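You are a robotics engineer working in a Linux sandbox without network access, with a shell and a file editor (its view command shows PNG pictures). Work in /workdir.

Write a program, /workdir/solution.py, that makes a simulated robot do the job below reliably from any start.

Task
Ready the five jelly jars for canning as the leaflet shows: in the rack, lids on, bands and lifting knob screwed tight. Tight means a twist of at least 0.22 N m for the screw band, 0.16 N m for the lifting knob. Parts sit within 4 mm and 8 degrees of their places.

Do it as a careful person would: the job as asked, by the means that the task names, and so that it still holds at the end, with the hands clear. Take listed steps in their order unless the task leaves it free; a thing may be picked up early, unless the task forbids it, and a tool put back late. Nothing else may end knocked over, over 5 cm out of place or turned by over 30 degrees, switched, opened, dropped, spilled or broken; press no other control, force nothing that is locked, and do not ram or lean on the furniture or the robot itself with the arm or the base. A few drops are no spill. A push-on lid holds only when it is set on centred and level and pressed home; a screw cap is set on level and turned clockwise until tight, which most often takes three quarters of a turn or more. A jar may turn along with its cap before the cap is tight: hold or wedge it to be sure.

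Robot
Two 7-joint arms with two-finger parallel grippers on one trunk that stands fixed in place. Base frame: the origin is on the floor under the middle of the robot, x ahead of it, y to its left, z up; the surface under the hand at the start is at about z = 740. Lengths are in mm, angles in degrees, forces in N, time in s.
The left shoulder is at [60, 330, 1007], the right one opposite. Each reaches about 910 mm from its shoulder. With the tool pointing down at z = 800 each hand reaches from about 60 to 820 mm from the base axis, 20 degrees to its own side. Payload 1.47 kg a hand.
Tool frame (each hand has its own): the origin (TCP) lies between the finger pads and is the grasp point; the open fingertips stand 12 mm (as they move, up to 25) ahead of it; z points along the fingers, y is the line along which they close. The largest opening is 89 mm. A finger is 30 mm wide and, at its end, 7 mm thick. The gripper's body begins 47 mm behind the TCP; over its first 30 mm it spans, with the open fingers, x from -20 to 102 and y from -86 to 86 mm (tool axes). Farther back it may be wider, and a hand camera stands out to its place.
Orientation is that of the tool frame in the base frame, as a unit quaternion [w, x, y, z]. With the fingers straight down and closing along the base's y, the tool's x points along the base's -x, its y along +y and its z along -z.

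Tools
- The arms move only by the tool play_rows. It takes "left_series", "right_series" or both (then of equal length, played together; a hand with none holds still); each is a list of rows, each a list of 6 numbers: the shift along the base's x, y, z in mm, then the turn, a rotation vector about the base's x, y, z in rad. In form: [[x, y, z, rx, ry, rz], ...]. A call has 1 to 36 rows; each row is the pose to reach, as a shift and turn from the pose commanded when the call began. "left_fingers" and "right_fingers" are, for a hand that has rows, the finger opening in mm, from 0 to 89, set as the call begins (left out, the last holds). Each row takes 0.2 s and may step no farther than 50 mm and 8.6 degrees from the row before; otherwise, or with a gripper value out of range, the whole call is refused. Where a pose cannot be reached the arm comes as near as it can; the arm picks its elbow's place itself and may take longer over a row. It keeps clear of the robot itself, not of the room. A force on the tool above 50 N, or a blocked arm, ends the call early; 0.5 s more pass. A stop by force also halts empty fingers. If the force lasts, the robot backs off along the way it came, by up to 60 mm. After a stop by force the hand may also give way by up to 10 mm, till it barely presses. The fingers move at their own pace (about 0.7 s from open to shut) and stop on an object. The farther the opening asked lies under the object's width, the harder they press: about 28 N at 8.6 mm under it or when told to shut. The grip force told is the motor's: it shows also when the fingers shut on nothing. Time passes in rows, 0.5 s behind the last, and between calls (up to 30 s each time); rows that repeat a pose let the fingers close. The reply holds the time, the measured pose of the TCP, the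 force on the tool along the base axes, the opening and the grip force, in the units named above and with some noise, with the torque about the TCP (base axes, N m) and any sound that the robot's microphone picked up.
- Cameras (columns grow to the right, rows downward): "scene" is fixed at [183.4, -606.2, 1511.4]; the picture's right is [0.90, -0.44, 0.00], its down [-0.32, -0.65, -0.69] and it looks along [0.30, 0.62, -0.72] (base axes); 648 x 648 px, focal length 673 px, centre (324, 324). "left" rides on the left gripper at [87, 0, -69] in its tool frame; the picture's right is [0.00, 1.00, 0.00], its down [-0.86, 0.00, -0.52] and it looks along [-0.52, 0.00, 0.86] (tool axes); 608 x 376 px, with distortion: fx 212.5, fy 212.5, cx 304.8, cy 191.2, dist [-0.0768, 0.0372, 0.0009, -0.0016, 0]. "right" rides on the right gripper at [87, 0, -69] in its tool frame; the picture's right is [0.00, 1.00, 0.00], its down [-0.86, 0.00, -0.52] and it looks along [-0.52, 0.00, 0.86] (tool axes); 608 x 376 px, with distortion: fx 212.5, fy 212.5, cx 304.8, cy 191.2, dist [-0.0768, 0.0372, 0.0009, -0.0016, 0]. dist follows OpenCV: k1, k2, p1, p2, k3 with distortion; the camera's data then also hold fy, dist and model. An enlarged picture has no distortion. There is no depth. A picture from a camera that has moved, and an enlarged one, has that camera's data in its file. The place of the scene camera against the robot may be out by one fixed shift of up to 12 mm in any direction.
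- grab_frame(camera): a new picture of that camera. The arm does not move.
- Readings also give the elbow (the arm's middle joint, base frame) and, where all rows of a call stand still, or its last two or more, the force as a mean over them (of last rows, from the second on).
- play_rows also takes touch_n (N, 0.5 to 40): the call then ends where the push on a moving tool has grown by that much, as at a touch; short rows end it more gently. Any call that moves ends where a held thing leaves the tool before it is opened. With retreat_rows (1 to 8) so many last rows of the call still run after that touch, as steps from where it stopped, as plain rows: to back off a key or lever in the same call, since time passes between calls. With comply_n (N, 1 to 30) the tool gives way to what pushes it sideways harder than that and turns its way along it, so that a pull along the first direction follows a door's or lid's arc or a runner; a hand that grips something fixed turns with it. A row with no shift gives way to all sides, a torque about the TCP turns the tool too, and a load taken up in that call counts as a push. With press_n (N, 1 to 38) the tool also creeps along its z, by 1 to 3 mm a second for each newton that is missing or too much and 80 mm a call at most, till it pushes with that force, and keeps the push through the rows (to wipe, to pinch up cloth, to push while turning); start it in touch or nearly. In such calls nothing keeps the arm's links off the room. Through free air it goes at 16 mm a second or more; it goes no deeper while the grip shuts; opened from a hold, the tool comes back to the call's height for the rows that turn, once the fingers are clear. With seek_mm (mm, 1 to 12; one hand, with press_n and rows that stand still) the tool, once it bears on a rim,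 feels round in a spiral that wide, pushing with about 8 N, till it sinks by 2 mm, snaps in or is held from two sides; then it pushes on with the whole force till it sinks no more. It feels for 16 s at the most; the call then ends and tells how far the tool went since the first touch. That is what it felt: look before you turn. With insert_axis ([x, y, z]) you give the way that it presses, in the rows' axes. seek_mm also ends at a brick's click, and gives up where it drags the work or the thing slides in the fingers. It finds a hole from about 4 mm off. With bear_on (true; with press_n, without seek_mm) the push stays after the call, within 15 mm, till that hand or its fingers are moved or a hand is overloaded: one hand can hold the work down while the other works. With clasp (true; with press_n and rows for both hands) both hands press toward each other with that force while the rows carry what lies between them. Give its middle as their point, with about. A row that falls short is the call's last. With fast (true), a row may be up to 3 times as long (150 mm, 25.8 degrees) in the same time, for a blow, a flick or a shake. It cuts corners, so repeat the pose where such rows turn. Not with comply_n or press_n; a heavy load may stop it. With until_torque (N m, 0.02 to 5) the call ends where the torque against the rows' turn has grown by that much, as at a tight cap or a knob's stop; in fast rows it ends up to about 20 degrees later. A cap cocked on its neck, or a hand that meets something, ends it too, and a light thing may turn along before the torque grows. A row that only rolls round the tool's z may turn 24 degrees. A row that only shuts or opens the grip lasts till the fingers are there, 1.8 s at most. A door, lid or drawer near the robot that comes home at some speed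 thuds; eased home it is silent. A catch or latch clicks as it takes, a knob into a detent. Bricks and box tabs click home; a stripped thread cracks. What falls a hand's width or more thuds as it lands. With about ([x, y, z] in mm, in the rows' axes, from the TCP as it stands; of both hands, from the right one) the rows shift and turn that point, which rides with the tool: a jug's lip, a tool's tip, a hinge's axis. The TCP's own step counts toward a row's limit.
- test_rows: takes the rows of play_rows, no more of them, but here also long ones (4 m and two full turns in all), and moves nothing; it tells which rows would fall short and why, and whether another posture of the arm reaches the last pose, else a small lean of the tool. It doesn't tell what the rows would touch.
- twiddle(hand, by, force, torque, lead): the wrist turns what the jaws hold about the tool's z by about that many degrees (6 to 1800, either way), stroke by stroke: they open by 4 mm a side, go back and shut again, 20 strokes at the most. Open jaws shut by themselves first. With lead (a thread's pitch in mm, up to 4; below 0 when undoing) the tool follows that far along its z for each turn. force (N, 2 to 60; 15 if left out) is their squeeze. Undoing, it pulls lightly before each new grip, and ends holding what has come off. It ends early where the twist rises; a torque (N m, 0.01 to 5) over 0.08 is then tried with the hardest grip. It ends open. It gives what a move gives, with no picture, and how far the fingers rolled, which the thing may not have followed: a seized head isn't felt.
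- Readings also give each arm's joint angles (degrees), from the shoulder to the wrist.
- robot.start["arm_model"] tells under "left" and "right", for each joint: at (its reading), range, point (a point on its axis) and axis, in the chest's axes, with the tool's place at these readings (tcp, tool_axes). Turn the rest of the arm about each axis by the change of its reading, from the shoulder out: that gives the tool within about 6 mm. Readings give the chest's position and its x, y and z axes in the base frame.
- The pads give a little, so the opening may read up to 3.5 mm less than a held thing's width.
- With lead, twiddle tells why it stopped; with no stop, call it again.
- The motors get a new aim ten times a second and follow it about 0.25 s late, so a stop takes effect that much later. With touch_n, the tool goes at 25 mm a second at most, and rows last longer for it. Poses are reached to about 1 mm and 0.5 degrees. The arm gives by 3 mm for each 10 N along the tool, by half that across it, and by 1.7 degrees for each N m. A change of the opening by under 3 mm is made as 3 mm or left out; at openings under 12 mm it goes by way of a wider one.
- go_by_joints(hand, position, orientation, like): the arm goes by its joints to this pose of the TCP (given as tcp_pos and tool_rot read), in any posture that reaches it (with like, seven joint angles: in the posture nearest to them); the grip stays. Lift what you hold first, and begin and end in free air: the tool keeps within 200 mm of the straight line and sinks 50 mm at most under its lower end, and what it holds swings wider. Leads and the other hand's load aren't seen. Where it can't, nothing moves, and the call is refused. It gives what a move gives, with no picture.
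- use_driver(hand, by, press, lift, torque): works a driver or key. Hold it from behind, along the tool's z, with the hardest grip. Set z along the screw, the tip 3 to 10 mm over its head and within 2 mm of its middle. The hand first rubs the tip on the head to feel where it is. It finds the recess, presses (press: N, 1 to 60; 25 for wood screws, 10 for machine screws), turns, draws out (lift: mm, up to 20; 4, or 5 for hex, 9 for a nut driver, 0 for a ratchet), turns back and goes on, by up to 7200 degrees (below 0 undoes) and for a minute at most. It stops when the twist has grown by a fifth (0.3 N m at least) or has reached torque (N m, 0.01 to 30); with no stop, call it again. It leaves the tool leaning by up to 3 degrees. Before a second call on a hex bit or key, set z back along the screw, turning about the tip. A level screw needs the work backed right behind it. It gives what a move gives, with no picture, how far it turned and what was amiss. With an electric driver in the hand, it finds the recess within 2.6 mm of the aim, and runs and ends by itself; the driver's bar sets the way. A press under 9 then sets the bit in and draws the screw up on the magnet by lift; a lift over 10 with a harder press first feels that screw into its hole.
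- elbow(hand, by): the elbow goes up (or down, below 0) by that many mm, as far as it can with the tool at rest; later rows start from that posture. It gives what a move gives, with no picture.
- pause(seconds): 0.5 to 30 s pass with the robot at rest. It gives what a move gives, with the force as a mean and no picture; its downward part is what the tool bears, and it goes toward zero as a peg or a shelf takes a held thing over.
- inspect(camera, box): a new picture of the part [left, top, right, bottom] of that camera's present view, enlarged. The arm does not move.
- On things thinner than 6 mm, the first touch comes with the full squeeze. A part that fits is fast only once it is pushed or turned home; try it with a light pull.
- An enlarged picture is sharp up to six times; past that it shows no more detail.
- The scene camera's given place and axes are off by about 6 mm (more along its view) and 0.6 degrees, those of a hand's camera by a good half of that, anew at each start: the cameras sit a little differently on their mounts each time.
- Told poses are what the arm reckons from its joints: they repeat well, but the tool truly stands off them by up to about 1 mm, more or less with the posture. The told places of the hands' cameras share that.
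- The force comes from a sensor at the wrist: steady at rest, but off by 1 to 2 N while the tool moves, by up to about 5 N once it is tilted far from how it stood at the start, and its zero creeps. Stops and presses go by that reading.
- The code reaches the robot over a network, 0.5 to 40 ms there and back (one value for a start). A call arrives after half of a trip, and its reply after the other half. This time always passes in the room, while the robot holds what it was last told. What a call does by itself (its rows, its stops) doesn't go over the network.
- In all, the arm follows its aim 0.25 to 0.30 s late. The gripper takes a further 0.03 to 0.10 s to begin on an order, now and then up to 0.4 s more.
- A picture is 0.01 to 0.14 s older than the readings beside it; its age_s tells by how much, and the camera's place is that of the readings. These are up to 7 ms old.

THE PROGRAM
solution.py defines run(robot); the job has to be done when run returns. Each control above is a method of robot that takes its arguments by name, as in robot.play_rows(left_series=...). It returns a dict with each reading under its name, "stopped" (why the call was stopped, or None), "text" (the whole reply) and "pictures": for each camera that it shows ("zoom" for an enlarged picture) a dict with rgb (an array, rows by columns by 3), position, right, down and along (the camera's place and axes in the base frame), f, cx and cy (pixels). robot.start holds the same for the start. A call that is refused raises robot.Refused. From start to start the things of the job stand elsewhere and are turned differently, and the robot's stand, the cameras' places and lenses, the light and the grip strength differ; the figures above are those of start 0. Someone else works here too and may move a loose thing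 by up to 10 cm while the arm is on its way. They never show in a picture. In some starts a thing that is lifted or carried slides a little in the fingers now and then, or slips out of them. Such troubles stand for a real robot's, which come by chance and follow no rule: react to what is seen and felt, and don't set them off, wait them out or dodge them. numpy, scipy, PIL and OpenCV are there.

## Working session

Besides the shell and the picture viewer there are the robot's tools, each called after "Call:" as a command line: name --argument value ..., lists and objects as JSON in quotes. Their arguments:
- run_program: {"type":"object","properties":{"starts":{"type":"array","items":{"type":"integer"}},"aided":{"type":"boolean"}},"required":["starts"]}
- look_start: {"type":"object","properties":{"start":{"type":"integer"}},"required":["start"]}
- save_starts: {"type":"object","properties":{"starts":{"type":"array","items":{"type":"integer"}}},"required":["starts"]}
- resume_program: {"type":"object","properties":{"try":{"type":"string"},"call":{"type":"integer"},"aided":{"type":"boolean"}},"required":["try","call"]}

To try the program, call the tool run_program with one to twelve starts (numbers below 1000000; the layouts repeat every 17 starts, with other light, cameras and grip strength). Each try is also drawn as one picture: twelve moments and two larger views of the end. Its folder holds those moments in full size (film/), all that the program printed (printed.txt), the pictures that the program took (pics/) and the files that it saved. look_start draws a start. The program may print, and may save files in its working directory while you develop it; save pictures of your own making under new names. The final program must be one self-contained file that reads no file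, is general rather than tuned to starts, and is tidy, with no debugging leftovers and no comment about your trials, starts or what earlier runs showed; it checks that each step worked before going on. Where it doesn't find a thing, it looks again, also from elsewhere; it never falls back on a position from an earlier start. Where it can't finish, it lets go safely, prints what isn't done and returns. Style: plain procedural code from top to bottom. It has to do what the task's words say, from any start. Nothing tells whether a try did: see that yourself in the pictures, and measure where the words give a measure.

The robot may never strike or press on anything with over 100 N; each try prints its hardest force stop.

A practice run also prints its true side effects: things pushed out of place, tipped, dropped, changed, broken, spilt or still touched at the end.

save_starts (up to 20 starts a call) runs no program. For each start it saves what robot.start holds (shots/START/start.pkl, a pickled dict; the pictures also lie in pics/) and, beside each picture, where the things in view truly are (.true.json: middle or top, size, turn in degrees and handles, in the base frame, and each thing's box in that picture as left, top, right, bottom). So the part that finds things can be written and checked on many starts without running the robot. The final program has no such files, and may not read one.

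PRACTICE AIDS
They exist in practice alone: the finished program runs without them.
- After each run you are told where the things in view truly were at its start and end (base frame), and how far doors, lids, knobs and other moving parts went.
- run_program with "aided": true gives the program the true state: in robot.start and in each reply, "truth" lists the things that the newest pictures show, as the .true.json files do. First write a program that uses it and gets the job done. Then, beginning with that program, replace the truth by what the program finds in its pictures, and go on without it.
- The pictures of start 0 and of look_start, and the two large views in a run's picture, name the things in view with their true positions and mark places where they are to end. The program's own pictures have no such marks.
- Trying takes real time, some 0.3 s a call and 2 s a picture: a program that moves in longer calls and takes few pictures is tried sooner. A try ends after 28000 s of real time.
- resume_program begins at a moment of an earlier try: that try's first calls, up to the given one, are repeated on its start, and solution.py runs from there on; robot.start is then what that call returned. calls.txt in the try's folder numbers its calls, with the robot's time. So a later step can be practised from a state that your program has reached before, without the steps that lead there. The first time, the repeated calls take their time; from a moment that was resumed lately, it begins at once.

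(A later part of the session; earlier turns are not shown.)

```bash
cd /workdir; cat src/g_move.py src/h_plan.py src/i_find.py
```

```text
# ---------------------------------------------------------------- moving the arms

def call(control, **arguments):
    reply = control(**arguments)
    now.update(reply)
    return reply


def pose(hand):
    w, x, y, z = now[hand + "_tool_rot"]
    return np.array(now[hand + "_tcp_pos"], float), Rotation.from_quat([x, y, z, w]).as_matrix()


def other(hand):
    return "left" if hand == "right" else "right"


def attitude(yaw, lean=0.0):
    """Fingers down, with the camera on the side of this bearing and the fingertips leaned toward it."""
    return turned(UP, yaw + 180) @ turned([0, 1, 0], lean) @ np.diag([-1.0, 1.0, -1.0])


def shoulder(hand):
    return np.array([60.0, 330.0 * SIDE[hand], 1007.0])


def outward(hand, point):
    return bearing(point - shoulder(hand))


def heading(hand, position, rotation):
    """The yaw of a tool pose, counted the way that the wrist gets there."""
    return nearest_angle(bearing(rotation[:, 1]) + 90, outward(hand, position))


def spare_reach(hand, position, rotation):
    """How much farther the arm could stretch in this pose."""
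    wrist = position - 247 * rotation[:, 2] - shoulder(hand)
    along = wrist @ rotation[:, 2]
    return 632 - float(np.hypot(along, np.linalg.norm(wrist - along * rotation[:, 2]) - 76))


def route(hand, stops, step=45.0):
    """Poses a row apart, from where the hand is through these poses."""
    position, rotation = pose(hand)
    poses = []
    for goal, goal_rotation in stops:
        yaw = heading(hand, position, rotation)
        swing = heading(hand, goal, goal_rotation) - yaw
        tilt = Rotation.from_matrix(rotation.T @ turned(UP, -swing) @ goal_rotation)
        turn = abs(swing) + np.degrees(tilt.magnitude())
        count = int(max(np.linalg.norm(goal - position) / step, turn / 8)) + 1
        for share in np.r_[np.arange(1, count + 1) / count, 1.0]:
            poses.append((position + share * (goal - position),
                          turned(UP, share * swing) @ rotation @ (tilt ** share).as_matrix()))
        position, rotation = goal, goal_rotation
    return poses


def play(robot, routes, fingers=None, **options):
    """Plays each hand's poses; tells whether something stopped them."""
    count = max(len(poses) for poses in routes.values())
    bases = {hand: pose(hand) for hand in routes}
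    for rows in np.array_split(np.arange(count), (count + 21) // 22):
        arguments = {}
        for hand, poses in routes.items():
            chunk = [poses[min(row, len(poses) - 1)] for row in rows]
            position, rotation = bases[hand]
            arguments[hand + "_series"] = [
                np.r_[p - position, Rotation.from_matrix(r @ rotation.T).as_rotvec()].tolist() for p, r in chunk]
            if fingers is not None:
                arguments[hand + "_fingers"] = float(fingers)
            bases[hand] = chunk[-1]
        if call(robot.play_rows, **arguments, **options)["stopped"]:
            return True
    return False


def move(robot, hand, *stops, fingers=None, step=45.0):
    """Goes through these poses in free air, and makes up for a miss at the last one."""
    for way, near_enough in ((stops, 1.5), (stops[-1:], 5.0)):
        if play(robot, {hand: route(hand, way, step)}, fingers):
            raise Trouble(f"the {hand} hand was stopped on its way")
        position, rotation = pose(hand)
        if np.linalg.norm(position - way[-1][0]) < near_enough and np.trace(rotation.T @ way[-1][1]) > 3 - near_enough / 1000:
            return
    raise Trouble(f"the {hand} hand fell short")


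def feel(robot, hand, goal, step=2.0, force=4.0):
    """Goes straight and slowly to this point; tells whether it touched something before."""
    return play(robot, {hand: route(hand, [(goal, pose(hand)[1])], step)}, touch_n=force)


def set_fingers(robot, hand, opening):
    rows = [[0.0] * 6] * 2
    call(robot.play_rows, **{hand + "_series": rows, hand + "_fingers": float(opening)})
    return now[hand + "_finger_gap"]


def safe_height(kind=None):
    """How high above the table the fingers, or a part of this kind in them, clear the post."""
    return POST_TOP + {"jar": 80.0, "knob": 55.0}.get(kind, 45.0)


def travel(robot, hand, position, rotation, fingers=None):
    """Goes to a pose by way of the safe height."""
    height = world["table"] + safe_height(held.get("kind"))
    start, start_rotation = pose(hand)
    stops = [(at_height(start, height), start_rotation)] if start[2] < height else []
    stops += [(at_height(position, height), rotation)] if position[2] < height else []
    move(robot, hand, *stops, (position, rotation), fingers=fingers)


def rise(robot, hand, height):
    position, rotation = pose(hand)
    if position[2] < world["table"] + height:
        play(robot, {hand: route(hand, [(at_height(position, world["table"] + height), rotation)])})


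def go_by_joints(robot, hand, position, rotation, like):
    x, y, z, w = Rotation.from_matrix(rotation).as_quat()
    try:
        call(robot.go_by_joints, hand=hand, position=position.tolist(), orientation=[w, x, y, z], like=like)
    except robot.Refused as refusal:
        raise Trouble(f"the {hand} arm can't take up its posture") from refusal


def park(robot, hand):
    """Takes the arm to its own side, above all things, with the elbow up."""
    position, rotation = np.array([380.0, 480.0 * SIDE[hand], world["table"] + 250]), attitude(0, 10)
    if np.linalg.norm(pose(hand)[0] - position) > 10:
        rise(robot, hand, 200)
        go_by_joints(robot, hand, position, rotation, [-20, -25, 0, 145, 0, 45, -20])


def sideways(hand):
    return angle_between(pose(hand)[1][:, 2], -UP) > 60


def take_turn(robot, hand):
    """Makes room for this hand, and sets its elbow right if that has wandered."""
    world["hand"] = hand
    park(robot, other(hand))
    if abs(now[hand + "_joint angles"][2]) > 45 or sideways(hand):
        park(robot, hand)


# ---------------------------------------------------------------- taking pictures

def picture_axes(picture):
    return np.stack([picture["right"], picture["down"], picture["along"]], 1).astype(float)


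def note_cameras(start):
    for hand in SIDE:
        picture, (position, rotation) = start["pictures"][hand], pose(hand)
        cameras[hand] = {"mount": ((picture["position"] - position) @ rotation, np.zeros(3)),
                         "axes": rotation.T @ picture_axes(picture), "f": picture["f"],
                         "size": np.array(picture["rgb"].shape[1::-1], float)}


def look(robot, hand, point=None, half=0.0):
    """A picture by this hand's camera: all of its view, or enlarged to this far around a point."""
    camera = cameras[hand]
    middle = extent = camera["size"] / 2
    if point is not None:
        position, rotation = pose(hand)
        local = ((point - position) @ rotation - camera["mount"][0]) @ camera["axes"]
        extent = extent * np.clip(camera["f"] * half / local[2] / extent[1], 0.2, 1.0)
        middle = np.clip(middle + camera["f"] * local[:2] / local[2], extent, camera["size"] - extent)
    box = np.r_[middle - extent, middle + extent].astype(int).tolist()
    picture = call(robot.inspect, camera=hand, box=box)["pictures"]["zoom"]
    axes = picture_axes(picture)
    return {"hand": hand, "rgb": picture["rgb"].astype(np.float32), "f": picture["f"], "axes": axes,
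            "middle": np.array([picture["cx"], picture["cy"]]), "tool": axes @ camera["axes"].T,
            "tcp": pose(hand)[0], "gap": now[hand + "_finger_gap"]}


def viewpoint(hand, point, rotation, height, slant=31.0):
    """A pose at this height, within reach, whose camera sees the point this far off the tool's axis."""
    ray = rotation @ turned([0, 1, 0], -slant) @ UP
    eye = rotation @ cameras[hand]["mount"][0]
    position = point - eye + ray * (world["table"] + height + eye[2] - point[2]) / ray[2]
    while spare_reach(hand, position, rotation) < 3:
        position = position - 5 * towards(outward(hand, position))
    return position, rotation


# ---------------------------------------------------------------- choosing grips

# Per kind: how far behind the fingertips the part is held, how far below its top, and the gap that closes on it.
GRIP = {"jar": (8.0, 23.0, 40.0), "lid": (5.0, 2.5, 42.0), "band": (4.0, 8.5, 45.0), "knob": (9.0, 12.0, 0.0)}
LEANS = (0, 8, 15, 22, 30)


def opening_for(kind):
    return SIZE[kind][0] + 13


@functools.cache
def gripper_points(opening):
    """Points that fill the gripper, in the tool frame, as it closes from this opening."""
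    inner, tip = opening / 2, finger_reach(opening - 13)
    linkage = np.interp(opening, [0, 55, 89], [62, 76, 86])
    blocks = [(-15, 15, inner, inner + 8, tip - 8, tip), (-15, 15, inner, inner + 15, tip - 41, tip - 8),
              (-14, 14, inner + 8, (inner + 15 + linkage) / 2, -40, -26), (-14, 14, inner + 8, linkage, -70, -44),
              (-21, 28, 0, 50, -80, -49), (-37, 37, 0, 45, -250, -130), (-57, -34, 0, 25, -120, -85),
              (30, 75, 0, 13, -105, -80), (75, 108, 0, 13, -100, -68)]
    points = np.concatenate([np.stack(np.meshgrid(*[np.linspace(low, high, int((high - low) / 11) + 2)
                                                    for low, high in np.reshape(block, (3, 2))]), -1).reshape(-1, 3)
                             for block in blocks])
    return np.concatenate([points, points * [1, -1, 1]])


def obstacles(skip_part=None, skip_cup=None, at_least=0):
    """All that stands on the table, as upright cylinders (x, y, top, radius); cups count with at_least layers."""
    things = [(*rack_point(PLATE), PLATE_RADIUS), (*rack_point(POST_TOP), 5.0)]
    things += [(*top, 19.0) for top in stands]
    for cup in range(5):
        things.append((*rack_point(CUP_TOP, cup), 32.5))
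        layers = max(filled[cup], at_least)
        if layers and cup != skip_cup:
            things.append((*rack_point(PLACED[LAYERS[layers - 1]], cup), 29.0))
    for part in loose:
        if part is not skip_part:
            width, height = SIZE[part["kind"]]
            slant = np.hypot(*part["axis"][:2])
            middle = part["top"] - part["axis"] * height / 2
            top = max(part["top"][2], middle[2]) + slant * width / 2
            things.append((*at_height(middle, top), width / 2 + slant * min(height / 2, 8) + 2))
    return np.array(things)


def clearance(points, things):
    """How far these points keep from the cylinders and from the leaflet, which leans back from its foot."""
    near = things[np.hypot(*(things[:, :2] - points[0, :2]).T) < 170 + things[:, 3]]
    low = points[points[:, 2] < world["table"] + POST_TOP + 20]
    beside = np.hypot(low[:, None, 0] - near[:, 0], low[:, None, 1] - near[:, 1]) - near[:, 3]
    gaps = np.hypot(np.maximum(beside, 0), np.maximum(low[:, None, 2] - near[:, 2], 0))
    leaflet = np.interp(points[:, 1], *world["leaflet"]) + 0.45 * (points[:, 2] - world["table"]) - points[:, 0]
    return min(gaps.min(initial=30.0), leaflet.min())


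def stance(hand, kind, top, axis, lean, things, avoid=()):
    """The best tool pose for holding a part at this pose with this lean, as (cost, position, rotation)."""
    width, height = SIZE[kind]
    inset, depth, _ = GRIP[kind]
    slant = np.hypot(*axis[:2])
    floor = max(world["table"], top[2] - height * axis[2] - slant * width / 2)
    if kind == "lid" and floor > world["table"] + 12:
        floor -= 12
    if kind == "band":
        depth = min(depth, height - 2.5 - inset * towards(lean)[0] - 15 * abs(towards(lean)[1]))
    above = world["table"] + safe_height(kind)
    points = gripper_points(opening_for(kind))
    best = (np.inf, None, None)
    for yaw in outward(hand, top) + np.arange(-120, 121, 15):
        rotation = tipping(UP, axis) @ attitude(yaw, lean)
        position = top - depth * axis - (finger_reach(width) - inset) * rotation[:, 2]
        spare = min(spare_reach(hand, at_height(position, z), rotation) for z in (position[2], above))
        turn = heading(hand, position, rotation) - outward(hand, position)
        cost = (turn / 100) ** 2 + (angle_between(-rotation[:, 2], UP) / 14) ** 2 + max(0, 20 - spare) / 15
        if spare < 0 or abs(turn) > 125 or cost >= best[0]:
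            continue
        placed = position + points @ rotation.T
        lift = max(0.0, floor + 1.5 - placed[:, 2].min())
        room = clearance(placed + lift * UP, things)
        cost += 0.5 * lift + (max(0, 14 - room) / 4) ** 2 + 5 * sum(np.trace(rotation.T @ r) > 2.8 for r in avoid)
        if room > 2 and lift < 7.5 and cost < best[0]:
            best = (cost, position + lift * UP, rotation)
    return best


def cup_under(part):
    """The cup that a badly seated part lies in or on, or None."""
    return next((cup for cup in range(5) if apart(part["top"], rack_point(0, cup)) < 30), None)


def pick_stance(hand, part, lean):
    things = obstacles(part, cup_under(part))
    return stance(hand, part["kind"], part["top"], part["axis"], lean, things, part["avoid"])


def choose(kind):
    """Which part goes to which cup next, by which hand and with which lean."""
    layer = LAYERS.index(kind)
    parts = [part for part in loose if part["kind"] == kind]
    parts = [part for part in parts if cup_under(part) is not None] or parts
    cups = [cup for cup in range(5) if filled[cup] == layer]
    ways = list(itertools.product(SIDE, LEANS))
    picks = np.array([[pick_stance(hand, part, lean)[0] for hand, lean in ways] for part in parts])
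    puts = np.array([[stance(hand, kind, rack_point(PLACED[kind], cup), UP, lean, obstacles(None, cup, layer + 1))[0]
                      for hand, lean in ways] for cup in cups])
    totals = np.minimum(picks[:, None] + puts[None], 1000.0)
    pairs = [(p, c, totals[p, c].argmin()) for p, c in zip(*linear_sum_assignment(totals.min(-1)))]
    pairs = [pair for pair in pairs if totals[pair] < 1000]
    if not pairs:
        raise Trouble(f"no {kind} can be brought to the rack")
    p, c, way = max(pairs, key=lambda pair: (parts[pair[0]]["exact"], ways[pair[2]][0] == world["hand"], -totals[pair]))
    return parts[p], cups[c], *ways[way]


# ---------------------------------------------------------------- finding things

def survey(robot, aside=0.0):
    """Pictures of the whole table, taken by both hands side by side."""
    for hand in SIDE:
        park(robot, hand)
    views = []
    for x, y, lean in ((400, 460, 12), (520, 460, 22), (650, 460, 28), (650, 170, 40), (520, 170, 22), (400, 170, 12)):
        goals = {hand: np.array([x, y * side + aside, world["table"] + 245]) for hand, side in SIDE.items()}
        play(robot, {hand: route(hand, [(goal, attitude(0, lean))]) for hand, goal in goals.items()}, 89)
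        views += [look(robot, hand) for hand in SIDE]
    return views


def note_rack(rack):
    world["rack"] = np.r_[rack[:3], nearest_angle(rack[3], world["rack"][3], 72)]


def sight_rack(robot, hand):
    """Finds the rack from where the hand is; gives the view and its holes, or None."""
    middle = rack_point(PLATE)
    view = look(robot, hand, middle, 135)
    match = match_holes(view, middle)
    if match is None:
        middle = spot_rack([look(robot, hand)], middle, (180, 180))
        if middle is None:
            return None
        view = look(robot, hand, middle, 135)
        match = match_holes(view, middle)
    if match is None:
        return None
    note_rack(match[2])
    return view, match


def find_rack(robot, hand):
    """Measures where the rack stands, looking from several sides if need be."""
    slant = 10 if held else 31
    for turn, lean, height in ((0, 15, 200), (-50, 10, 260), (50, 10, 260), (0, 30, 300)):
        rotation = attitude(outward(hand, rack_point(0)) + turn, lean)
        travel(robot, hand, *viewpoint(hand, rack_point(PLATE), rotation, height, slant))
        if sight_rack(robot, hand):
            return
    raise Trouble("the rack can't be seen")


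def calibrate(robot, hand):
    """Finds out how the camera sits on this hand, from the rack's holes seen from five sides."""
    take_turn(robot, hand)
    for _ in range(4):
        sightings = []
        for turn, lean, aside in ((-125, 0, 0), (-60, 10, 80), (0, 30, 0), (60, 10, -80), (125, 0, 0)):
            rotation = attitude(outward(hand, rack_point(0)) + turn, lean)
            travel(robot, hand, *viewpoint(hand, rack_point(PLATE) + aside * rotation[:, 1], rotation, 175))
            sightings.append(sight_rack(robot, hand))
        sightings = [sighting for sighting in sightings if sighting]
        if len(sightings) >= 4:
            mount, rack, misfit = fit_mount(sightings)
            if misfit < 0.5:
                cameras[hand]["mount"] = mount
                note_rack(rack)
                return
        find_rack(robot, hand)
    raise Trouble(f"the {hand} camera can't be calibrated")


def wanted(kind):
    """How many loose parts of this kind there must be."""
    return 1 if kind == "knob" else sum(layers <= LAYERS.index(kind) for layers in filled)


def known(kind):
    return [part for part in loose if part["kind"] == kind]


def note_part(kind, top, axis=UP, exact=False):
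    loose.append({"kind": kind, "top": top, "axis": axis, "exact": exact, "avoid": []})


def forget(part):
    loose[:] = [each for each in loose if each is not part]


def take_stock(kind, views, middle, half):
    """Adds the parts of this kind that the views show to the loose ones, as far as some are missing."""
    least = {"jar": 0.2, "lid": 0.33, "band": 0.25, "knob": 0.3}[kind]
    for score, top in spot(kind, views, middle, half):
        new = all(apart(top, part["top"]) > 30 for part in loose) and apart(top, rack_point(0)) > PLATE_RADIUS
        if new and score > least and len(known(kind)) < wanted(kind):
            note_part(kind, at_height(top, world["table"] + LAID_OUT[kind]))


def search_table(robot, kind):
    """Looks over the table again if a part of this kind is missing."""
    for aside in (70, -70, 0):
        if len(known(kind)) < wanted(kind):
            take_stock(kind, survey(robot, aside), TABLE_MIDDLE, TABLE_HALF)
        if known(kind):
            return
    raise Trouble(f"no {kind} is found")


def locate_round(robot, hand, part):
    kind, top = part["kind"], part["top"]
    view = look(robot, hand, top, 55)
    if part["exact"]:
        return measure(kind, view, top, 6, None if kind == "lid" and part["axis"] is UP else [part["axis"]])
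    if kind == "lid":  # its one circle tells its height poorly, so try those of the peg, the table and a board
        for height in (LAID_OUT[kind], 5, 12):
            if found := measure(kind, view, at_height(top, world["table"] + height), 18):
                return found
    return measure(kind, view, top, 18, axes_around(UP, 7, 13), (-8, -4, 0))


def locate_knob(robot, hand, part):
    middle = part["top"] - (16 if part["exact"] else 22) * part["axis"]
    if part["exact"]:
        return measure_knob(part["views"] + [look(robot, hand, middle, 50)], middle)
    part["views"] = []
    for turn, lean in ((-75, 0), (0, 20), (75, 0)):
        rotation = attitude(outward(hand, middle) + turn, lean)
        travel(robot, hand, *viewpoint(hand, middle, rotation, max(140, middle[2] - world["table"] + 80)), fingers=89)
        part["views"].append(look(robot, hand, middle, 50))
    return measure_knob(part["views"], middle)


def examine(robot, hand, part):
    """Measures a loose part. If it has gone, looks for it round about."""
    found = (locate_knob if part["kind"] == "knob" else locate_round)(robot, hand, part)
    if found:
        level = angle_between(found[1], UP) < (7 if part["kind"] == "knob" else 3)
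        part.update(top=found[0], axis=UP if level else found[1], exact=True)
        return True
    forget(part)
    views = []
    for turn in (-30, 30):
        travel(robot, hand, *viewpoint(hand, part["top"], attitude(outward(hand, part["top"]) + turn, 20), 230, 20))
        views.append(look(robot, hand))
    take_stock(part["kind"], views, part["top"], (170, 170))
    return False
```

```bash
cd /workdir; cat src/j_carry.py src/k_screw.py src/y_run.py
```

```text
# ---------------------------------------------------------------- picking and placing

def holding(hand, kind):
    return abs(now[hand + "_finger_gap"] - SIZE[kind][0] + 1) < 3.5


def hover(robot, hand, part, lean):
    """Measures a part from a hand's width above it."""
    _, position, rotation = pick_stance(hand, part, lean)
    travel(robot, hand, position + 80 * UP, rotation, fingers=89)
    examine(robot, hand, part)


def pick(robot, hand, part, lean):
    """Takes a measured part and lifts it, unless a last look shows that it has been moved."""
    kind = part["kind"]
    _, position, rotation = pick_stance(hand, part, lean)
    part["avoid"].append(rotation)
    before, way_in = part["top"], part["axis"] if part["axis"][2] > 0.9 else UP
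    height = GRIP[kind][1] + (14 if part["axis"][2] > 0.9 else 28)
    above = position + (height + 8) * way_in
    if apart(pose(hand)[0], position) < 40:
        move(robot, hand, (above + 30 * UP, rotation), (above, rotation), fingers=89, step=25)
    else:
        travel(robot, hand, above, rotation, fingers=89)
    if not examine(robot, hand, part) or np.linalg.norm(part["top"] - before) > 10:
        return False
    position = position + part["top"] - before
    move(robot, hand, (position + height * way_in, rotation), fingers=opening_for(kind))
    part["exact"] = False
    if feel(robot, hand, position, step=4, force=5):
        if np.linalg.norm(pose(hand)[0] - position) > 4:
            raise Trouble(f"the fingers met something beside the {kind}")
        move(robot, hand, (pose(hand)[0] + 3 * way_in, rotation))
    set_fingers(robot, hand, GRIP[kind][2])
    if not holding(hand, kind):
        raise Trouble(f"the fingers missed the {kind}")
    position, rotation = pose(hand)
    forget(part)
    held.update(kind=kind, home=(position, rotation), part=part,
                top=(part["top"] - position) @ rotation * [1, 0, 1], axis=unit(part["axis"] @ rotation * [1, 0, 1]))
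    foot = part["top"] - SIZE[kind][1] * UP
    if kind == "lid" and foot[2] > world["table"] + 14 and cup_under(part) is None:
        stands.append(foot)
    elif part["axis"] is UP and foot[2] < world["table"] + 10:
        vacated.append(foot)
    move(robot, hand, (position + 20 * UP, rotation), step=10)
    return True


def check_grip(hand):
    if not holding(hand, held["kind"]):
        raise Trouble(f"the {held['kind']} has slipped out")


def see_held(robot, hand):
    """Measures how the part, held about level, sits in the fingers."""
    check_grip(hand)
    kind, (position, rotation) = held["kind"], pose(hand)
    top, axis = position + rotation @ held["top"], rotation @ held["axis"]
    view = look(robot, hand, top, 45)
    axes = [turned(rotation[:, 1], tilt) @ axis for tilt in (0, -6, 6, -12, 12, -18, 18)]
    found = kind == "lid" and measure(kind, view, top, 12) or measure(kind, view, top, 12, axes, (-9, -6, -3, 0, 3))
    if found:
        held.update(top=(found[0] - position) @ rotation, axis=found[1] @ rotation)


def carrying(top, rotation):
    """The tool pose, turned much like this, that holds the part level with its top at this point."""
    rotation = tipping(rotation @ held["axis"], UP) @ rotation
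    return top - rotation @ held["top"], rotation


def find_place(robot, hand, cup, lean):
    """Where the held part's top is to go, seen from close by, and the tool's turn for putting it there."""
    kind, layer = held["kind"], filled[cup]
    for turn in (0, 30, -30):
        place = rack_point(PLACED[kind], cup)
        rotation = stance(hand, kind, place, UP, lean, obstacles(None, cup))[2]
        if rotation is None:
            raise Trouble("the cup is out of reach")
        if layer == 0:
            travel(robot, hand, *viewpoint(hand, rack_point(PLATE), rotation, safe_height(kind), 10))
            if sight_rack(robot, hand) and apart(rack_point(0, cup), place) < 10:
                return rack_point(PLACED[kind], cup), rotation
        else:
            below = rack_point(PLACED[LAYERS[layer - 1]], cup)
            travel(robot, hand, *viewpoint(hand, below, turned(UP, turn) @ rotation, safe_height(kind), 19))
            if found := measure(LAYERS[layer - 1], look(robot, hand, below, 50), below, 6):
                return at_height(found[0], place[2]), rotation
        check_grip(hand)
        find_rack(robot, hand)
    raise Trouble(f"the place for the {kind} can't be seen")


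def let_go(robot, hand):
    set_fingers(robot, hand, opening_for(held["kind"]))
    held.clear()
    position, rotation = pose(hand)
    move(robot, hand, (position + 35 * UP, rotation), step=12)


def check_cup(robot, hand, cup, layer, place, rotation):
    """Notes whether a cup holds this layer at this place. A part that sits badly counts as loose again."""
    kind = LAYERS[layer]
    filled[cup], askew = layer, []
    for turn in (0, 40):
        travel(robot, hand, *viewpoint(hand, place, turned(UP, turn) @ rotation, safe_height(), 36), fingers=89)
        view = look(robot, hand, place, 55)
        found = measure(kind, view, place, 5)
        if found and apart(found[0], place) < 2.5:
            filled[cup] = layer + 1
            return
        askew.append(measure(kind, view, place, 15, axes_around(UP, 7, 14), (0, 5, 10, 22)))
    if all(askew) and np.linalg.norm(askew[0][0] - askew[1][0]) < 4:
        note_part(kind, *askew[0], exact=True)


def put(robot, hand, cup, lean):
    """Sets the held part in its cup, or on what is in it."""
    kind = held["kind"]
    gap, leeway = {"jar": (28.0, 3.5), "lid": (11.0, 7.0), "band": (14.0, 4.0)}[kind]
    for _ in range(3):
        place, rotation = find_place(robot, hand, cup, lean)
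        travel(robot, hand, *carrying(place + (gap + 12) * UP, rotation))
        see_held(robot, hand)
        for _ in range(2):
            move(robot, hand, carrying(place + gap * UP, rotation))
        seat = carrying(place, rotation)[0]
        feel(robot, hand, seat - 4 * UP, step=2.5 if kind == "jar" else 1.5, force=5)
        check_grip(hand)
        if pose(hand)[0][2] < seat[2] + leeway:
            let_go(robot, hand)
            return check_cup(robot, hand, cup, filled[cup], place, rotation)
    raise Trouble(f"the {kind} does not go into its place")


def review_rack(robot, hand, layer):
    """Sees anew where the rack stands and which of its cups hold this layer."""
    take_turn(robot, hand)
    find_rack(robot, hand)
    loose[:] = [part for part in loose if cup_under(part) is None]
    for cup in range(5):
        place = rack_point(PLACED[LAYERS[layer]], cup)
        check_cup(robot, hand, cup, layer, place, attitude(outward(hand, place), 15))


def recover(robot):
    """After a mishap: sets a held part back where it was, lets go, and takes the hands away."""
    first = world["hand"]
    if held and holding(first, held["kind"]):
        position, rotation = held["home"]
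        with contextlib.suppress(Trouble):
            travel(robot, first, position + 15 * UP, rotation)
        feel(robot, first, at_height(pose(first)[0], position[2] - 4))
        loose.append(held["part"])
    held.clear()
    for hand in (first, other(first)):
        if now[hand + "_finger_gap"] < 62:
            set_fingers(robot, hand, 68)
        with contextlib.suppress(Trouble):
            park(robot, hand)


def bring_one(robot, kind):
    """Brings a part of this kind to a cup, or first takes a close look at it."""
    search_table(robot, kind)
    part, cup, hand, lean = choose(kind)
    take_turn(robot, hand)
    if not part["exact"]:
        hover(robot, hand, part, lean)
    elif pick(robot, hand, part, lean):
        put(robot, hand, cup, lean)


# ---------------------------------------------------------------- screwing

# Per kind: the turn of a stroke and of one of its rows, the push in N, and the twist in N m to reach.
SCREW = {"band": (96.0, 4.0, 4.0, 0.37), "knob": (260.0, 12.0, 10.0, 0.33)}


def near_hand():
    """The hand on the rack's side."""
    return "left" if world["rack"][1] >= 0 else "right"


def twist(robot, hand, degrees, step, **options):
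    """Turns the tool clockwise where it stands; tells whether something stopped it."""
    count = max(1, int(np.ceil(abs(degrees) / step)))
    rows = [[0, 0, 0, 0, 0, -np.radians(degrees) * min(row / count, 1)] for row in range(1, count + 3)]
    return call(robot.play_rows, **{hand + "_series": rows}, **options)["stopped"]


def torque(hand):
    return now[hand + "_torque"][2]


def screw_home(robot, hand, kind, position, yaw):
    """Turns the band or knob at this grip point tight, in strokes about this yaw, and lets go of it."""
    stroke, step, press, wanted_twist = SCREW[kind]
    for _ in range(14):
        set_fingers(robot, hand, SIZE[kind][0] + 10)
        idle = [torque(hand)]
        twist(robot, hand, heading(hand, *pose(hand)) - yaw - stroke / 2, 20)
        idle.append(torque(hand))
        move(robot, hand, (position, attitude(yaw + stroke / 2)))
        zero = np.mean(idle + [torque(hand)])
        set_fingers(robot, hand, 0)
        if not holding(hand, kind):
            raise Trouble(f"the fingers missed the {kind}")
        stopped = twist(robot, hand, stroke, step, press_n=press, until_torque=0.12)
        for creep in range(14):
            if torque(hand) - zero < 0.1 and not (stopped and creep < 5):
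                break
            twist(robot, hand, 1.5 if torque(hand) - zero < wanted_twist else 0.2, step, press_n=press)
            if torque(hand) - zero > wanted_twist:
                set_fingers(robot, hand, SIZE[kind][0] + 10)
                return
    raise Trouble(f"the {kind} does not get tight")


# ---------------------------------------------------------------- tightening the bands

def grip_post(robot, hand, yaw):
    """Takes the rack's post between the fingers, upright if the arm reaches so."""
    point = rack_point(POST_TOP - 14)
    for lean in range(0, 41, 5):
        rotation = attitude(yaw if lean == 0 else outward(hand, point), lean)
        position = point - 12 * rotation[:, 2]
        if spare_reach(hand, at_height(position, world["table"] + safe_height()), rotation) > 0:
            break
    travel(robot, hand, position + 32 * UP, rotation, fingers=36)
    if feel(robot, hand, position, step=5, force=5) or not 5 < set_fingers(robot, hand, 0) < 13:
        raise Trouble("the fingers missed the post")


def draw_rack_near(robot, hand):
    """Slides the rack by its post as far as it takes to screw on it with an upright tool."""
    find_rack(robot, hand)
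    middle = rack_point(safe_height("knob"))
    goal = np.clip(middle, [470, -190, 0], [740, 190, 2000])
    while spare_reach(hand, goal, attitude(0)) < 4:
        goal = goal - towards(outward(hand, goal))
    if apart(goal, middle) > 3:
        grip_post(robot, hand, 0)
        position, rotation = pose(hand)
        move(robot, hand, (position + goal - middle, rotation), step=4)
        set_fingers(robot, hand, 36)
        world["rack"][:2] = goal[:2]
        find_rack(robot, hand)


def holding_pose(angle, back=0.0, up=0.0):
    """The nearly level pose that holds the jar at this bearing from the post by its body, or short of that."""
    return rack_point(49.5 + up) + CUP_CIRCLE * towards(angle) - [15 + back, 0, 0], attitude(0, 77)


def cup_angle(cup):
    return nearest_angle(world["rack"][3] + 72 * cup, 180)


def bring_holder(robot, holder, angle):
    """Takes the holding hand to a little short of the jar at this bearing."""
    if not sideways(holder):
        park(robot, other(holder))
        go_by_joints(robot, holder, *holding_pose(angle, 80, 150), [20, 52, 45, 120, -130, 93, 145])
    move(robot, holder, holding_pose(angle, 62), fingers=72, step=20)


def turn_rack(robot, hand, holder, cup, end):
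    """One hand holds the post as a pivot while the other takes a cup's jar round to this bearing, and keeps it."""
    start = cup_angle(cup)
    grip_post(robot, hand, (start - end) / 2)
    move(robot, holder, holding_pose(start, 50))
    if feel(robot, holder, holding_pose(start)[0], step=5, force=6):
        raise Trouble("the fingers met something beside the jar")
    set_fingers(robot, holder, GRIP["jar"][2])
    if not holding(holder, "jar"):
        raise Trouble("the fingers missed the jar")
    position, rotation = pose(hand)
    for angles, up in ((np.r_[start, np.linspace(start, end, int(abs(end - start) / 4) + 2)], 2.0), ([end] * 3, 2.0)):
        if play(robot, {hand: [(position, turned(UP, angle - start) @ rotation) for angle in angles],
                        holder: [holding_pose(angle, up=up) for angle in angles]}):
            raise Trouble("the rack does not turn")
    world["rack"][3] += end - start
    set_fingers(robot, hand, 36)
    move(robot, holder, holding_pose(end))


def see_band(robot, hand, top):
    """The pose of the band near this point, seen from straight above it."""
    for turn in (0, 25, -25):
        travel(robot, hand, top + 70 * UP, attitude(turn), fingers=89)
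        if found := measure("band", look(robot, hand, top, 50), top, 6, [UP], (-5, 0, 5)):
            return found
    raise Trouble("the band can't be seen")


def tighten_one(robot):
    """Turns the next jar to where one hand can hold it while the other screws its band tight."""
    if not sideways(other(world["hand"])):
        take_turn(robot, near_hand())
        draw_rack_near(robot, world["hand"])
    hand, holder = world["hand"], other(world["hand"])
    end = 180 - 36 * SIDE[hand]
    facing = sorted((cup for cup in range(5) if abs(cup_angle(cup) - 180) < 50), key=lambda c: abs(cup_angle(c) - end))
    cup = next((cup for cup in facing if cup not in tight), facing[-1])
    bring_holder(robot, holder, cup_angle(cup))
    before = rack_point(0, cup)
    find_rack(robot, hand)
    if apart(rack_point(0, cup), before) > 15:
        raise Trouble("the rack has been moved")
    turn_rack(robot, hand, holder, cup, end)
    if cup not in tight:
        top, _ = see_band(robot, hand, rack_point(PLACED["band"], cup))
        position = at_height(top, world["table"] + SCREWED["band"] + 11)
        move(robot, hand, (position + 35 * UP, attitude(48)), fingers=SIZE["band"][0] + 10)
        if feel(robot, hand, position, step=4, force=5):
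            raise Trouble("the fingers met something beside the band")
        screw_home(robot, hand, "band", position, 0)
        top, axis = see_band(robot, hand, at_height(top, world["table"] + SCREWED["band"]))
        if top[2] > world["table"] + SCREWED["band"] + 2.5 or angle_between(axis, UP) > 5:
            raise Trouble("a band has jammed before it was down")
        tight.add(cup)
    set_fingers(robot, holder, 72)
    move(robot, holder, holding_pose(end, 62), step=15)


# ---------------------------------------------------------------- the knob

def in_holders_way(point):
    middle = rack_point(0)
    return point[0] < middle[0] - 70 and abs(point[1] - middle[1]) < 165


def knob_hand(part, top):
    """The hand that can best take a knob that stands here with an upright tool and screw it on, and the cost."""
    post = rack_point(safe_height("knob"))
    costs = {hand: stance(hand, "knob", top, UP, 0, obstacles(part))[0] if spare_reach(hand, post, attitude(0)) > -5
             or hand == near_hand() else np.inf for hand in SIDE}
    return min(costs.items(), key=lambda item: item[1])


def stand_knob(robot, part):
    """Stands the knob upright on a cleared place that is handy and out of the way."""
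    tops = [foot + SIZE["knob"][1] * UP for foot in vacated if not in_holders_way(foot + [-30, 0, 0])]
    tops = [(knob_hand(part, top)[1] + apart(top, part["top"]) / 200, top) for top in tops
            if apart(top, rack_point(0)) > PLATE_RADIUS + 50]
    ways = [(pick_stance(hand, part, lean)[0] + cost + put_cost, hand, lean, top, rotation)
            for hand in SIDE for lean in (0, 15, 33, -33) for cost, top in tops
            for put_cost, _, rotation in [stance(hand, "knob", top, UP, lean, obstacles(part))]]
    cost, hand, lean, top, rotation = min(ways, key=lambda way: way[0], default=[np.inf] * 5)
    if cost == np.inf:
        raise Trouble("the knob can't be stood in a handy place")
    take_turn(robot, hand)
    if pick(robot, hand, part, lean):
        travel(robot, hand, *carrying(top + 14 * UP, rotation))
        feel(robot, hand, carrying(top - 8 * UP, rotation)[0], step=1.5)
        check_grip(hand)
        let_go(robot, hand)
        note_part("knob", top + 6 * UP)


def ready_knob(robot):
    """Sees to it that the knob stands upright, measured, handy and out of the way; gives it and the hand for it."""
    for _ in range(8):
        search_table(robot, "knob")
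        part = known("knob")[0]
        if not part["exact"]:
            take_turn(robot, "left" if part["top"][1] > 0 else "right")
            examine(robot, world["hand"], part)
            continue
        hand, cost = knob_hand(part, part["top"])
        if part["axis"] is UP and cost < np.inf and (len(tight) == 5 or not in_holders_way(part["top"])):
            return part, hand
        stand_knob(robot, part)
    raise Trouble("the knob can't be made ready")


def start_knob(robot, hand, yaw):
    """Sets the held knob on the post, gives it a first stroke and tries it with a light pull."""
    stroke, step, press, _ = SCREW["knob"]
    top, rotation = rack_point(PLACED["knob"]), attitude(yaw + stroke / 2)
    travel(robot, hand, *carrying(top + 16 * UP, rotation))
    move(robot, hand, carrying(top + 14 * UP, rotation))
    check_grip(hand)
    seat = carrying(top, rotation)[0]
    if not feel(robot, hand, seat - 3 * UP, step=1.5, force=3):
        raise Trouble("the knob does not meet the post")
    twist(robot, hand, 10, 2, press_n=6)
    if pose(hand)[0][2] > seat[2] + 2.5:
        call(robot.play_rows, **{hand + "_series": [[0.0] * 6] * 3}, press_n=8, seek_mm=6)
    if twist(robot, hand, stroke - 10, step, press_n=press, until_torque=0.2):
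        twist(robot, hand, heading(hand, *pose(hand)) - yaw - stroke / 2 - 15, step)
        raise Trouble("the knob binds on its thread")
    if not feel(robot, hand, pose(hand)[0] + 14 * UP, step=1, force=press + 5):
        raise Trouble("the knob has not caught on its thread")
    held.clear()
    loose.clear()


def fit_knob(robot):
    """Takes the knob to the post, unless it is on already, and screws it tight."""
    if not world.get("knob on"):
        part, hand = ready_knob(robot)
        take_turn(robot, hand)
        if not pick(robot, hand, part, 0):
            return
        find_rack(robot, hand)
        start_knob(robot, hand, outward(hand, rack_point(0)))
        world["knob on"] = True
    else:
        hand = world["hand"]
        draw_rack_near(robot, hand)
        travel(robot, hand, rack_point(SCREWED["knob"] + 4), attitude(0), fingers=70)
    yaw = outward(hand, rack_point(0))
    screw_home(robot, hand, "knob", at_height(pose(hand)[0], world["table"] + SCREWED["knob"] + 4), yaw)
    found = locate_knob(robot, hand, {"top": rack_point(SCREWED["knob"] + 6), "axis": UP, "exact": False})
    if not found or np.linalg.norm(found[0] - rack_point(SCREWED["knob"])) > 4:
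        raise Trouble("the knob does not sit down on the post")
    tight.add("knob")


# ---------------------------------------------------------------- the job

MOST_MISHAPS = 12


def take_in_scene(robot):
    """Finds the rack, calibrates both cameras on it, and notes where the leaflet and the parts are."""
    for aside in (0, 70, -70):
        views = survey(robot, aside)
        middle = spot_rack(views, TABLE_MIDDLE, TABLE_HALF)
        if middle is not None:
            break
    else:
        raise Trouble("the rack is not found")
    world["rack"] = np.r_[middle, 0.0]
    world["leaflet"] = spot_leaflet(views)
    for hand in SIDE:
        calibrate(robot, hand)
    for kind in SIZE:
        take_stock(kind, views, TABLE_MIDDLE, TABLE_HALF)


def work_left():
    jobs = [(f"{kind}s to put in place", wanted(kind)) for kind in LAYERS]
    jobs += [("bands to tighten", len(set(range(5)) - tight)), ("knob to screw tight", int("knob" not in tight))]
    return ", ".join(f"{count} {job}" for job, count in jobs if count)


def next_step(robot):
    """Does the next thing in the leaflet's order."""
    if min(filled) < len(LAYERS):
        bring_one(robot, LAYERS[min(filled)])
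    elif len(tight) < 5:
        if not tight:
            ready_knob(robot)
        tighten_one(robot)
    else:
        fit_knob(robot)


def run(robot):
    now.update(robot.start)
    note_cameras(robot.start)
    mishaps, unsure = 0, False
    for _ in range(120):
        try:
            if not loose and not any(filled):
                take_in_scene(robot)
            elif unsure and min(filled) < len(LAYERS):
                review_rack(robot, near_hand(), min(filled))
            else:
                next_step(robot)
            unsure = False
        except Trouble as trouble:
            print(f"Mishap: {trouble}.")
            recover(robot)
            mishaps, unsure = mishaps + 1, True
        if not work_left() or mishaps > MOST_MISHAPS:
            break
    recover(robot)
    print(f"Not done: {work_left()}." if work_left() else "Done.")
```

```bash
cd /workdir; cat dev/z_dev.py dev/mk.sh dev/res.sh dev/lib.py dev/t_plan.py; cat dev/t_up3.py; cat tmp/few.py
```

```text
# ================= development logging
import pickle, time, traceback
np.set_printoptions(precision=1, suppress=True, linewidth=200)
VIEWS = []
def say(*a): print(f"[{now.get('clock', 0):.0f}|{NCALL[0]}]", *a)
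NCALL = [0]
def _wrap(name, before=None, after=None):
    inner = globals()[name]
    def outer(*a, **k):
        if before: before(*a, **k)
        r = inner(*a, **k)
        if after: after(r, *a, **k)
        return r
    globals()[name] = outer
def _truth(kind, top):
    ts = [t for t in now.get('truth', []) if t['name'].endswith(kind)]
    return min(ts, key=lambda t: np.linalg.norm(np.array(t['centre']) - top)) if ts else None
def _call(r, control, **k):
    NCALL[0] += 1
    odd = [l for l in r['text'].split('\n') if any(w in l for w in ('reach', 'sound', 'heard', 'left the', 'slip', 'short', 'itself', 'clear', 'gave', 'give'))]
    if odd or (r['stopped'] and 'touch_n' not in k and 'until_torque' not in k): say('  !!', r['stopped'], ' | '.join(odd)[:260])
def _look(v, robot, hand, point=None, half=0):
    VIEWS.append({**v, 'rgb': cv2.imencode('.jpg', v['rgb'].astype(np.uint8), [1, 97])[1], 'n': NCALL[0], 'P': point, 'mount': cameras[hand]['mount'], 'truth': now.get('truth'), 'held': dict(held)})
SH = [0]; DEPTH = [0]; SN = []
_wrap('search_rims', after=lambda r, *a: SN.append(len(r)))
def _trace(r, *a): SH.append(r[0])
def _knob(r, views, middle): say('   knob', len(views), round(max(SH[-9:])), r and (r[0], r[1] * 100)); SH.clear()
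def _measure(r, kind, view, top, within, axes=None, rises=(0,)):
    DEPTH[0] -= 1; n = SN.pop(); q = max(SH[-n:]); del SH[-n:]
    if DEPTH[0] and r is None: return
    s = f"   {kind} {view['hand'][0]} {'free' if axes else 'level'} q{q:.2f} "
    if r is None: say(s + f"NOT FOUND near {top}"); return
    t = _truth(kind, r[0]); s += f"{r[0]} d{r[0]-top} tilt {angle_between(r[1], UP):.1f}"
    if t: s += f" err {r[0] - r[1] * SIZE[kind][1] / 2 - t['centre']} t{t['tilt']}"
    say(s)
def _rack(r, robot, hand):
    t = _truth('rack', rack_point(0))
    say('   rack', hand[0], None if r is None else len(r[1][1]), world['rack'], (world['rack'][:2] - t['centre'][:2], t['yaw']) if t else '')
def _feel(r, robot, hand, goal, **k): say('   feel', r, pose(hand)[0] - goal, now[hand + '_ft_force'])
_wrap('call', after=_call); _wrap('look', after=_look); _wrap('trace_rims', after=_trace); _wrap('measure', before=lambda *a: DEPTH.__setitem__(0, DEPTH[0] + 1), after=_measure)
_wrap('trace_knob', after=_trace); _wrap('measure_knob', after=_knob)
_wrap('twist', after=lambda r, robot, hand, d, step, **k: k and say('   twist', d, bool(r), pose(hand)[0], round(heading(hand, *pose(hand))), now[hand + '_ft_force'], 'T', torque(hand), torque(other(hand)), now[hand + '_finger_gap'], pose(other(hand))[0], now[other(hand) + '_ft_force']))
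_wrap('play', after=lambda r, robot, routes, *a, **k: len(routes) == 2 and not a and say('   both', *[(pose(h)[0] - routes[h][-1][0], now[h + '_ft_force']) for h in routes]))
_wrap('holding', after=lambda r, hand, kind: r or say('   NOT holding', kind, now[hand + '_finger_gap'], now[hand + '_grasp_force']))
_wrap('turn_rack', before=lambda robot, hand, holder, cup, end: say('turn', cup, round(cup_angle(cup)), end), after=lambda r, robot, hand, holder, *a: say('   turned', now[hand + '_ft_force'], now[holder + '_ft_force'], pose(holder)[0], np.array(now[holder + '_joint angles']).astype(int)))
_wrap('sight_rack', after=_rack); _wrap('feel', after=_feel)
_wrap('fit_mount', after=lambda r, s: say('mount', r[0][0], np.degrees(r[0][1]), r[1], round(r[2], 2)))
_wrap('take_stock', after=lambda r, kind, *a: say('stock', kind, [p['top'][:2].astype(int).tolist() for p in loose if p['kind'] == kind]))
_wrap('spot_leaflet', after=lambda r, v: say('leaflet', r[1][::10].astype(int)))
_wrap('pick', before=lambda robot, hand, part, lean: say('pick', part['kind'], hand, lean), after=lambda r, robot, hand, *a: say('   gap', now[hand + '_finger_gap'], now[hand + '_grasp_force'], np.array(now[hand + '_joint angles']).astype(int)))
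_wrap('put', before=lambda robot, hand, cup, lean: say('put', cup))
_wrap('see_held', before=lambda robot, hand: held.update(was=(held['top'], held['axis'])), after=lambda r, robot, hand: say('   held moved', held['top'] - held['was'][0], round(angle_between(held['axis'], held['was'][1]), 1)))
def snapshot(): return pickle.dumps((cameras, world, [{**p, 'views': [], 'exact': p['exact'] and p['kind'] != 'knob'} for p in loose], stands, filled, vacated, tight))
def restore(blob):
    c, w, l, s, f, v, t = pickle.loads(blob); cameras.update(c); world.update(w); loose[:] = l; stands[:] = s; filled[:] = f; vacated[:] = v; tight.update(t)
    for p in loose:
        if p['axis'][2] == 1: p['axis'] = UP
def _snap(tag):
    open(f'state_{tag}_{NCALL[0]}.pkl', 'wb').write(snapshot()); say('== state', tag)
_wrap('take_in_scene', after=lambda r, robot: _snap('scene')); 
LAST = [None]
def _step(r, robot):
    key = (min(filled), len(tight))
    if key != LAST[0]: LAST[0] = key; _snap('%d%d' % key)
_wrap('next_step', after=_step)
_nc = note_cameras
def note_cameras(start):
    if 'RESUME' in globals(): restore(RESUME[1]); NCALL[0] = RESUME[0]
    else: _nc(start)
_run = run
def run(robot):
    try: (globals().get('dev_run') or _run)(robot)
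    except Exception: say(traceback.format_exc()); print(traceback.format_exc()[-300:])
    finally: pickle.dump(VIEWS, open('views.pkl', 'wb')); say('END', filled)
LOG = open('log.txt', 'w'); _print = print
def say(*a): _print(f"[{now.get('clock', 0):.0f}|{NCALL[0]}]", *a, file=LOG, flush=True)
def print(*a): say(*a); _print(f"[{now.get('clock', 0):.0f}|{NCALL[0]}]", *a)
#!/bin/sh
cd /workdir; cat src/*.py dev/z_dev.py "$@" > solution.py && python -m py_compile solution.py
#!/bin/sh
# dev/res.sh RUN STATE: builds solution.py for resuming at that state
cd /workdir; python - "$@" <<'P'
import sys,glob
f=glob.glob(f'runs/{sys.argv[1]}*/state_{sys.argv[2]}_*.pkl')[0]; n=int(f.split('_')[-1][:-4])
open('tmp/resume.py','w').write(f'RESUME = ({n}, {open(f,"rb").read()!r})\n'); print(f,n)
P
shift 2; dev/mk.sh tmp/resume.py "$@"
import glob,pickle,sys,os,time
sys.path.insert(0,'/workdir/dev')
from mont import mont
for _f in sorted(glob.glob('/workdir/src/[a-x]_*.py')): exec(compile(open(_f).read(),_f,'exec'))
NOM=np.array([[0,1,0],[-.856,0,-.5169],[-.5169,0,.856]]).T
def load(run):
    L,T=pickle.load(open(run+'/log.pkl','rb'))
    for h in SIDE: cameras[h]={'mount':(np.array([87,0,-69.]),np.zeros(3))}
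    V=[]
    for l in L:
        c=l['cam']; A=np.stack([c['right'],c['down'],c['along']],1)
        V.append(dict(hand=l['hand'],rgb=c['rgb'].astype(np.float32),axes=A,tool=A@NOM.T,tcp=l['p'],f=c['f'],middle=np.array([c['cx'],c['cy']]),gap=89,tag=l['tag'],truth=l['truth'],P=l['P']))
    if os.path.exists(run+'/mount.pkl') and not os.environ.get('RAW'):
        for h,m in pickle.load(open(run+'/mount.pkl','rb')).items(): cameras[h]['mount']=m
    return V,T
RUNS=sorted(glob.glob('/workdir/runs/02[23]_start*'))
def views(run):
    run=glob.glob(f'/workdir/runs/{run}*')[0]; out={}
    for v in pickle.load(open(run+'/views.pkl','rb')):
        v['rgb']=cv2.imdecode(v['rgb'],1).astype(np.float32); out[v['n']]=v
    return out
def use(v):
    cameras.setdefault(v['hand'],{})['mount']=v['mount']; return v
def tile(v,txt=''):
    im=v['rgb'][...,::-1].astype(np.uint8).copy(); cv2.putText(im,f"{v['n']} {txt}",(2,20),0,.7,(0,255,0),2); return im
from lib import *
import json
def layout(s):
    T={}
    for f in glob.glob(f'/workdir/shots/{s}/pics/*.true.json'):
        d=json.load(open(f)); d=d if isinstance(d,list) else d.get('things',d)
        for t in d: T[t['name'],tuple(t['centre'])]=t
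    return list(T.values())
for run in RUNS:
    V,T=load(run); r=[t for t in T if 'rack' in t['name']][0]; world['rack']=np.r_[r['centre'][:2],746,(r['yaw']+90+36)%72-36]
    world['leaflet']=(np.array([-260,-250,250,260])+r['centre'][1],np.array([5000,200,200,5000])+r['centre'][0])
    loose[:]=[dict(kind=t['name'].split()[-1],top=np.r_[t['centre'][:2],t['centre'][2]+SIZE[t['name'].split()[-1]][1]/2],axis=UP,avoid=[],exact=False) for t in T if t is not r]
    filled[:]=[0]*5; out=run[-2:]; t0=time.time()
    for k in LAYERS:
        out+=' | '
        for n in range(5):
            c=choose(k)
            if c is None: out+=' NONE'; filled[:]=[LAYERS.index(k)+1]*5; break
            part,cup,hand,lean=c; loose[:]=[p for p in loose if p is not part]; filled[cup]+=1; world['hand']=hand
            out+=f' {hand[0]}{cup}/{lean}'
    print(out,round(time.time()-t0,1))
from lib import *
import lib,inspect
src=open('/workdir/src/e_rims.py').read(); src=src[src.index('def measure_toppled'):].replace("    return (middle + 36","    print(round(score,2),way,middle.round(1),'flip',round(max(f[0] for f in fits if abs(nearest_angle(f[1]-way,0))>90),2)); global B; B=np.dstack([body,neck,0*neck])\n    return (middle + 36"); exec(src)
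J=views('031_start37'); K=views('031_start40'); world['table']=740; ims=[]
for v,m in [(J[n],(768,420,0)) for n in (177,179,181,183)]+[(K[n],(704,345,0)) for n in (172,174,176,178,180,218)]+[(K[48],(680,410,0)),(J[66],(701,419,0))]:
    measure_toppled(use(v),np.array(m,float)); ims.append(cv2.resize((B*255).astype(np.uint8),(300,300)))
mont(ims,4,'/workdir/tmp/m.png',1)
MOST_MISHAPS = 3
```

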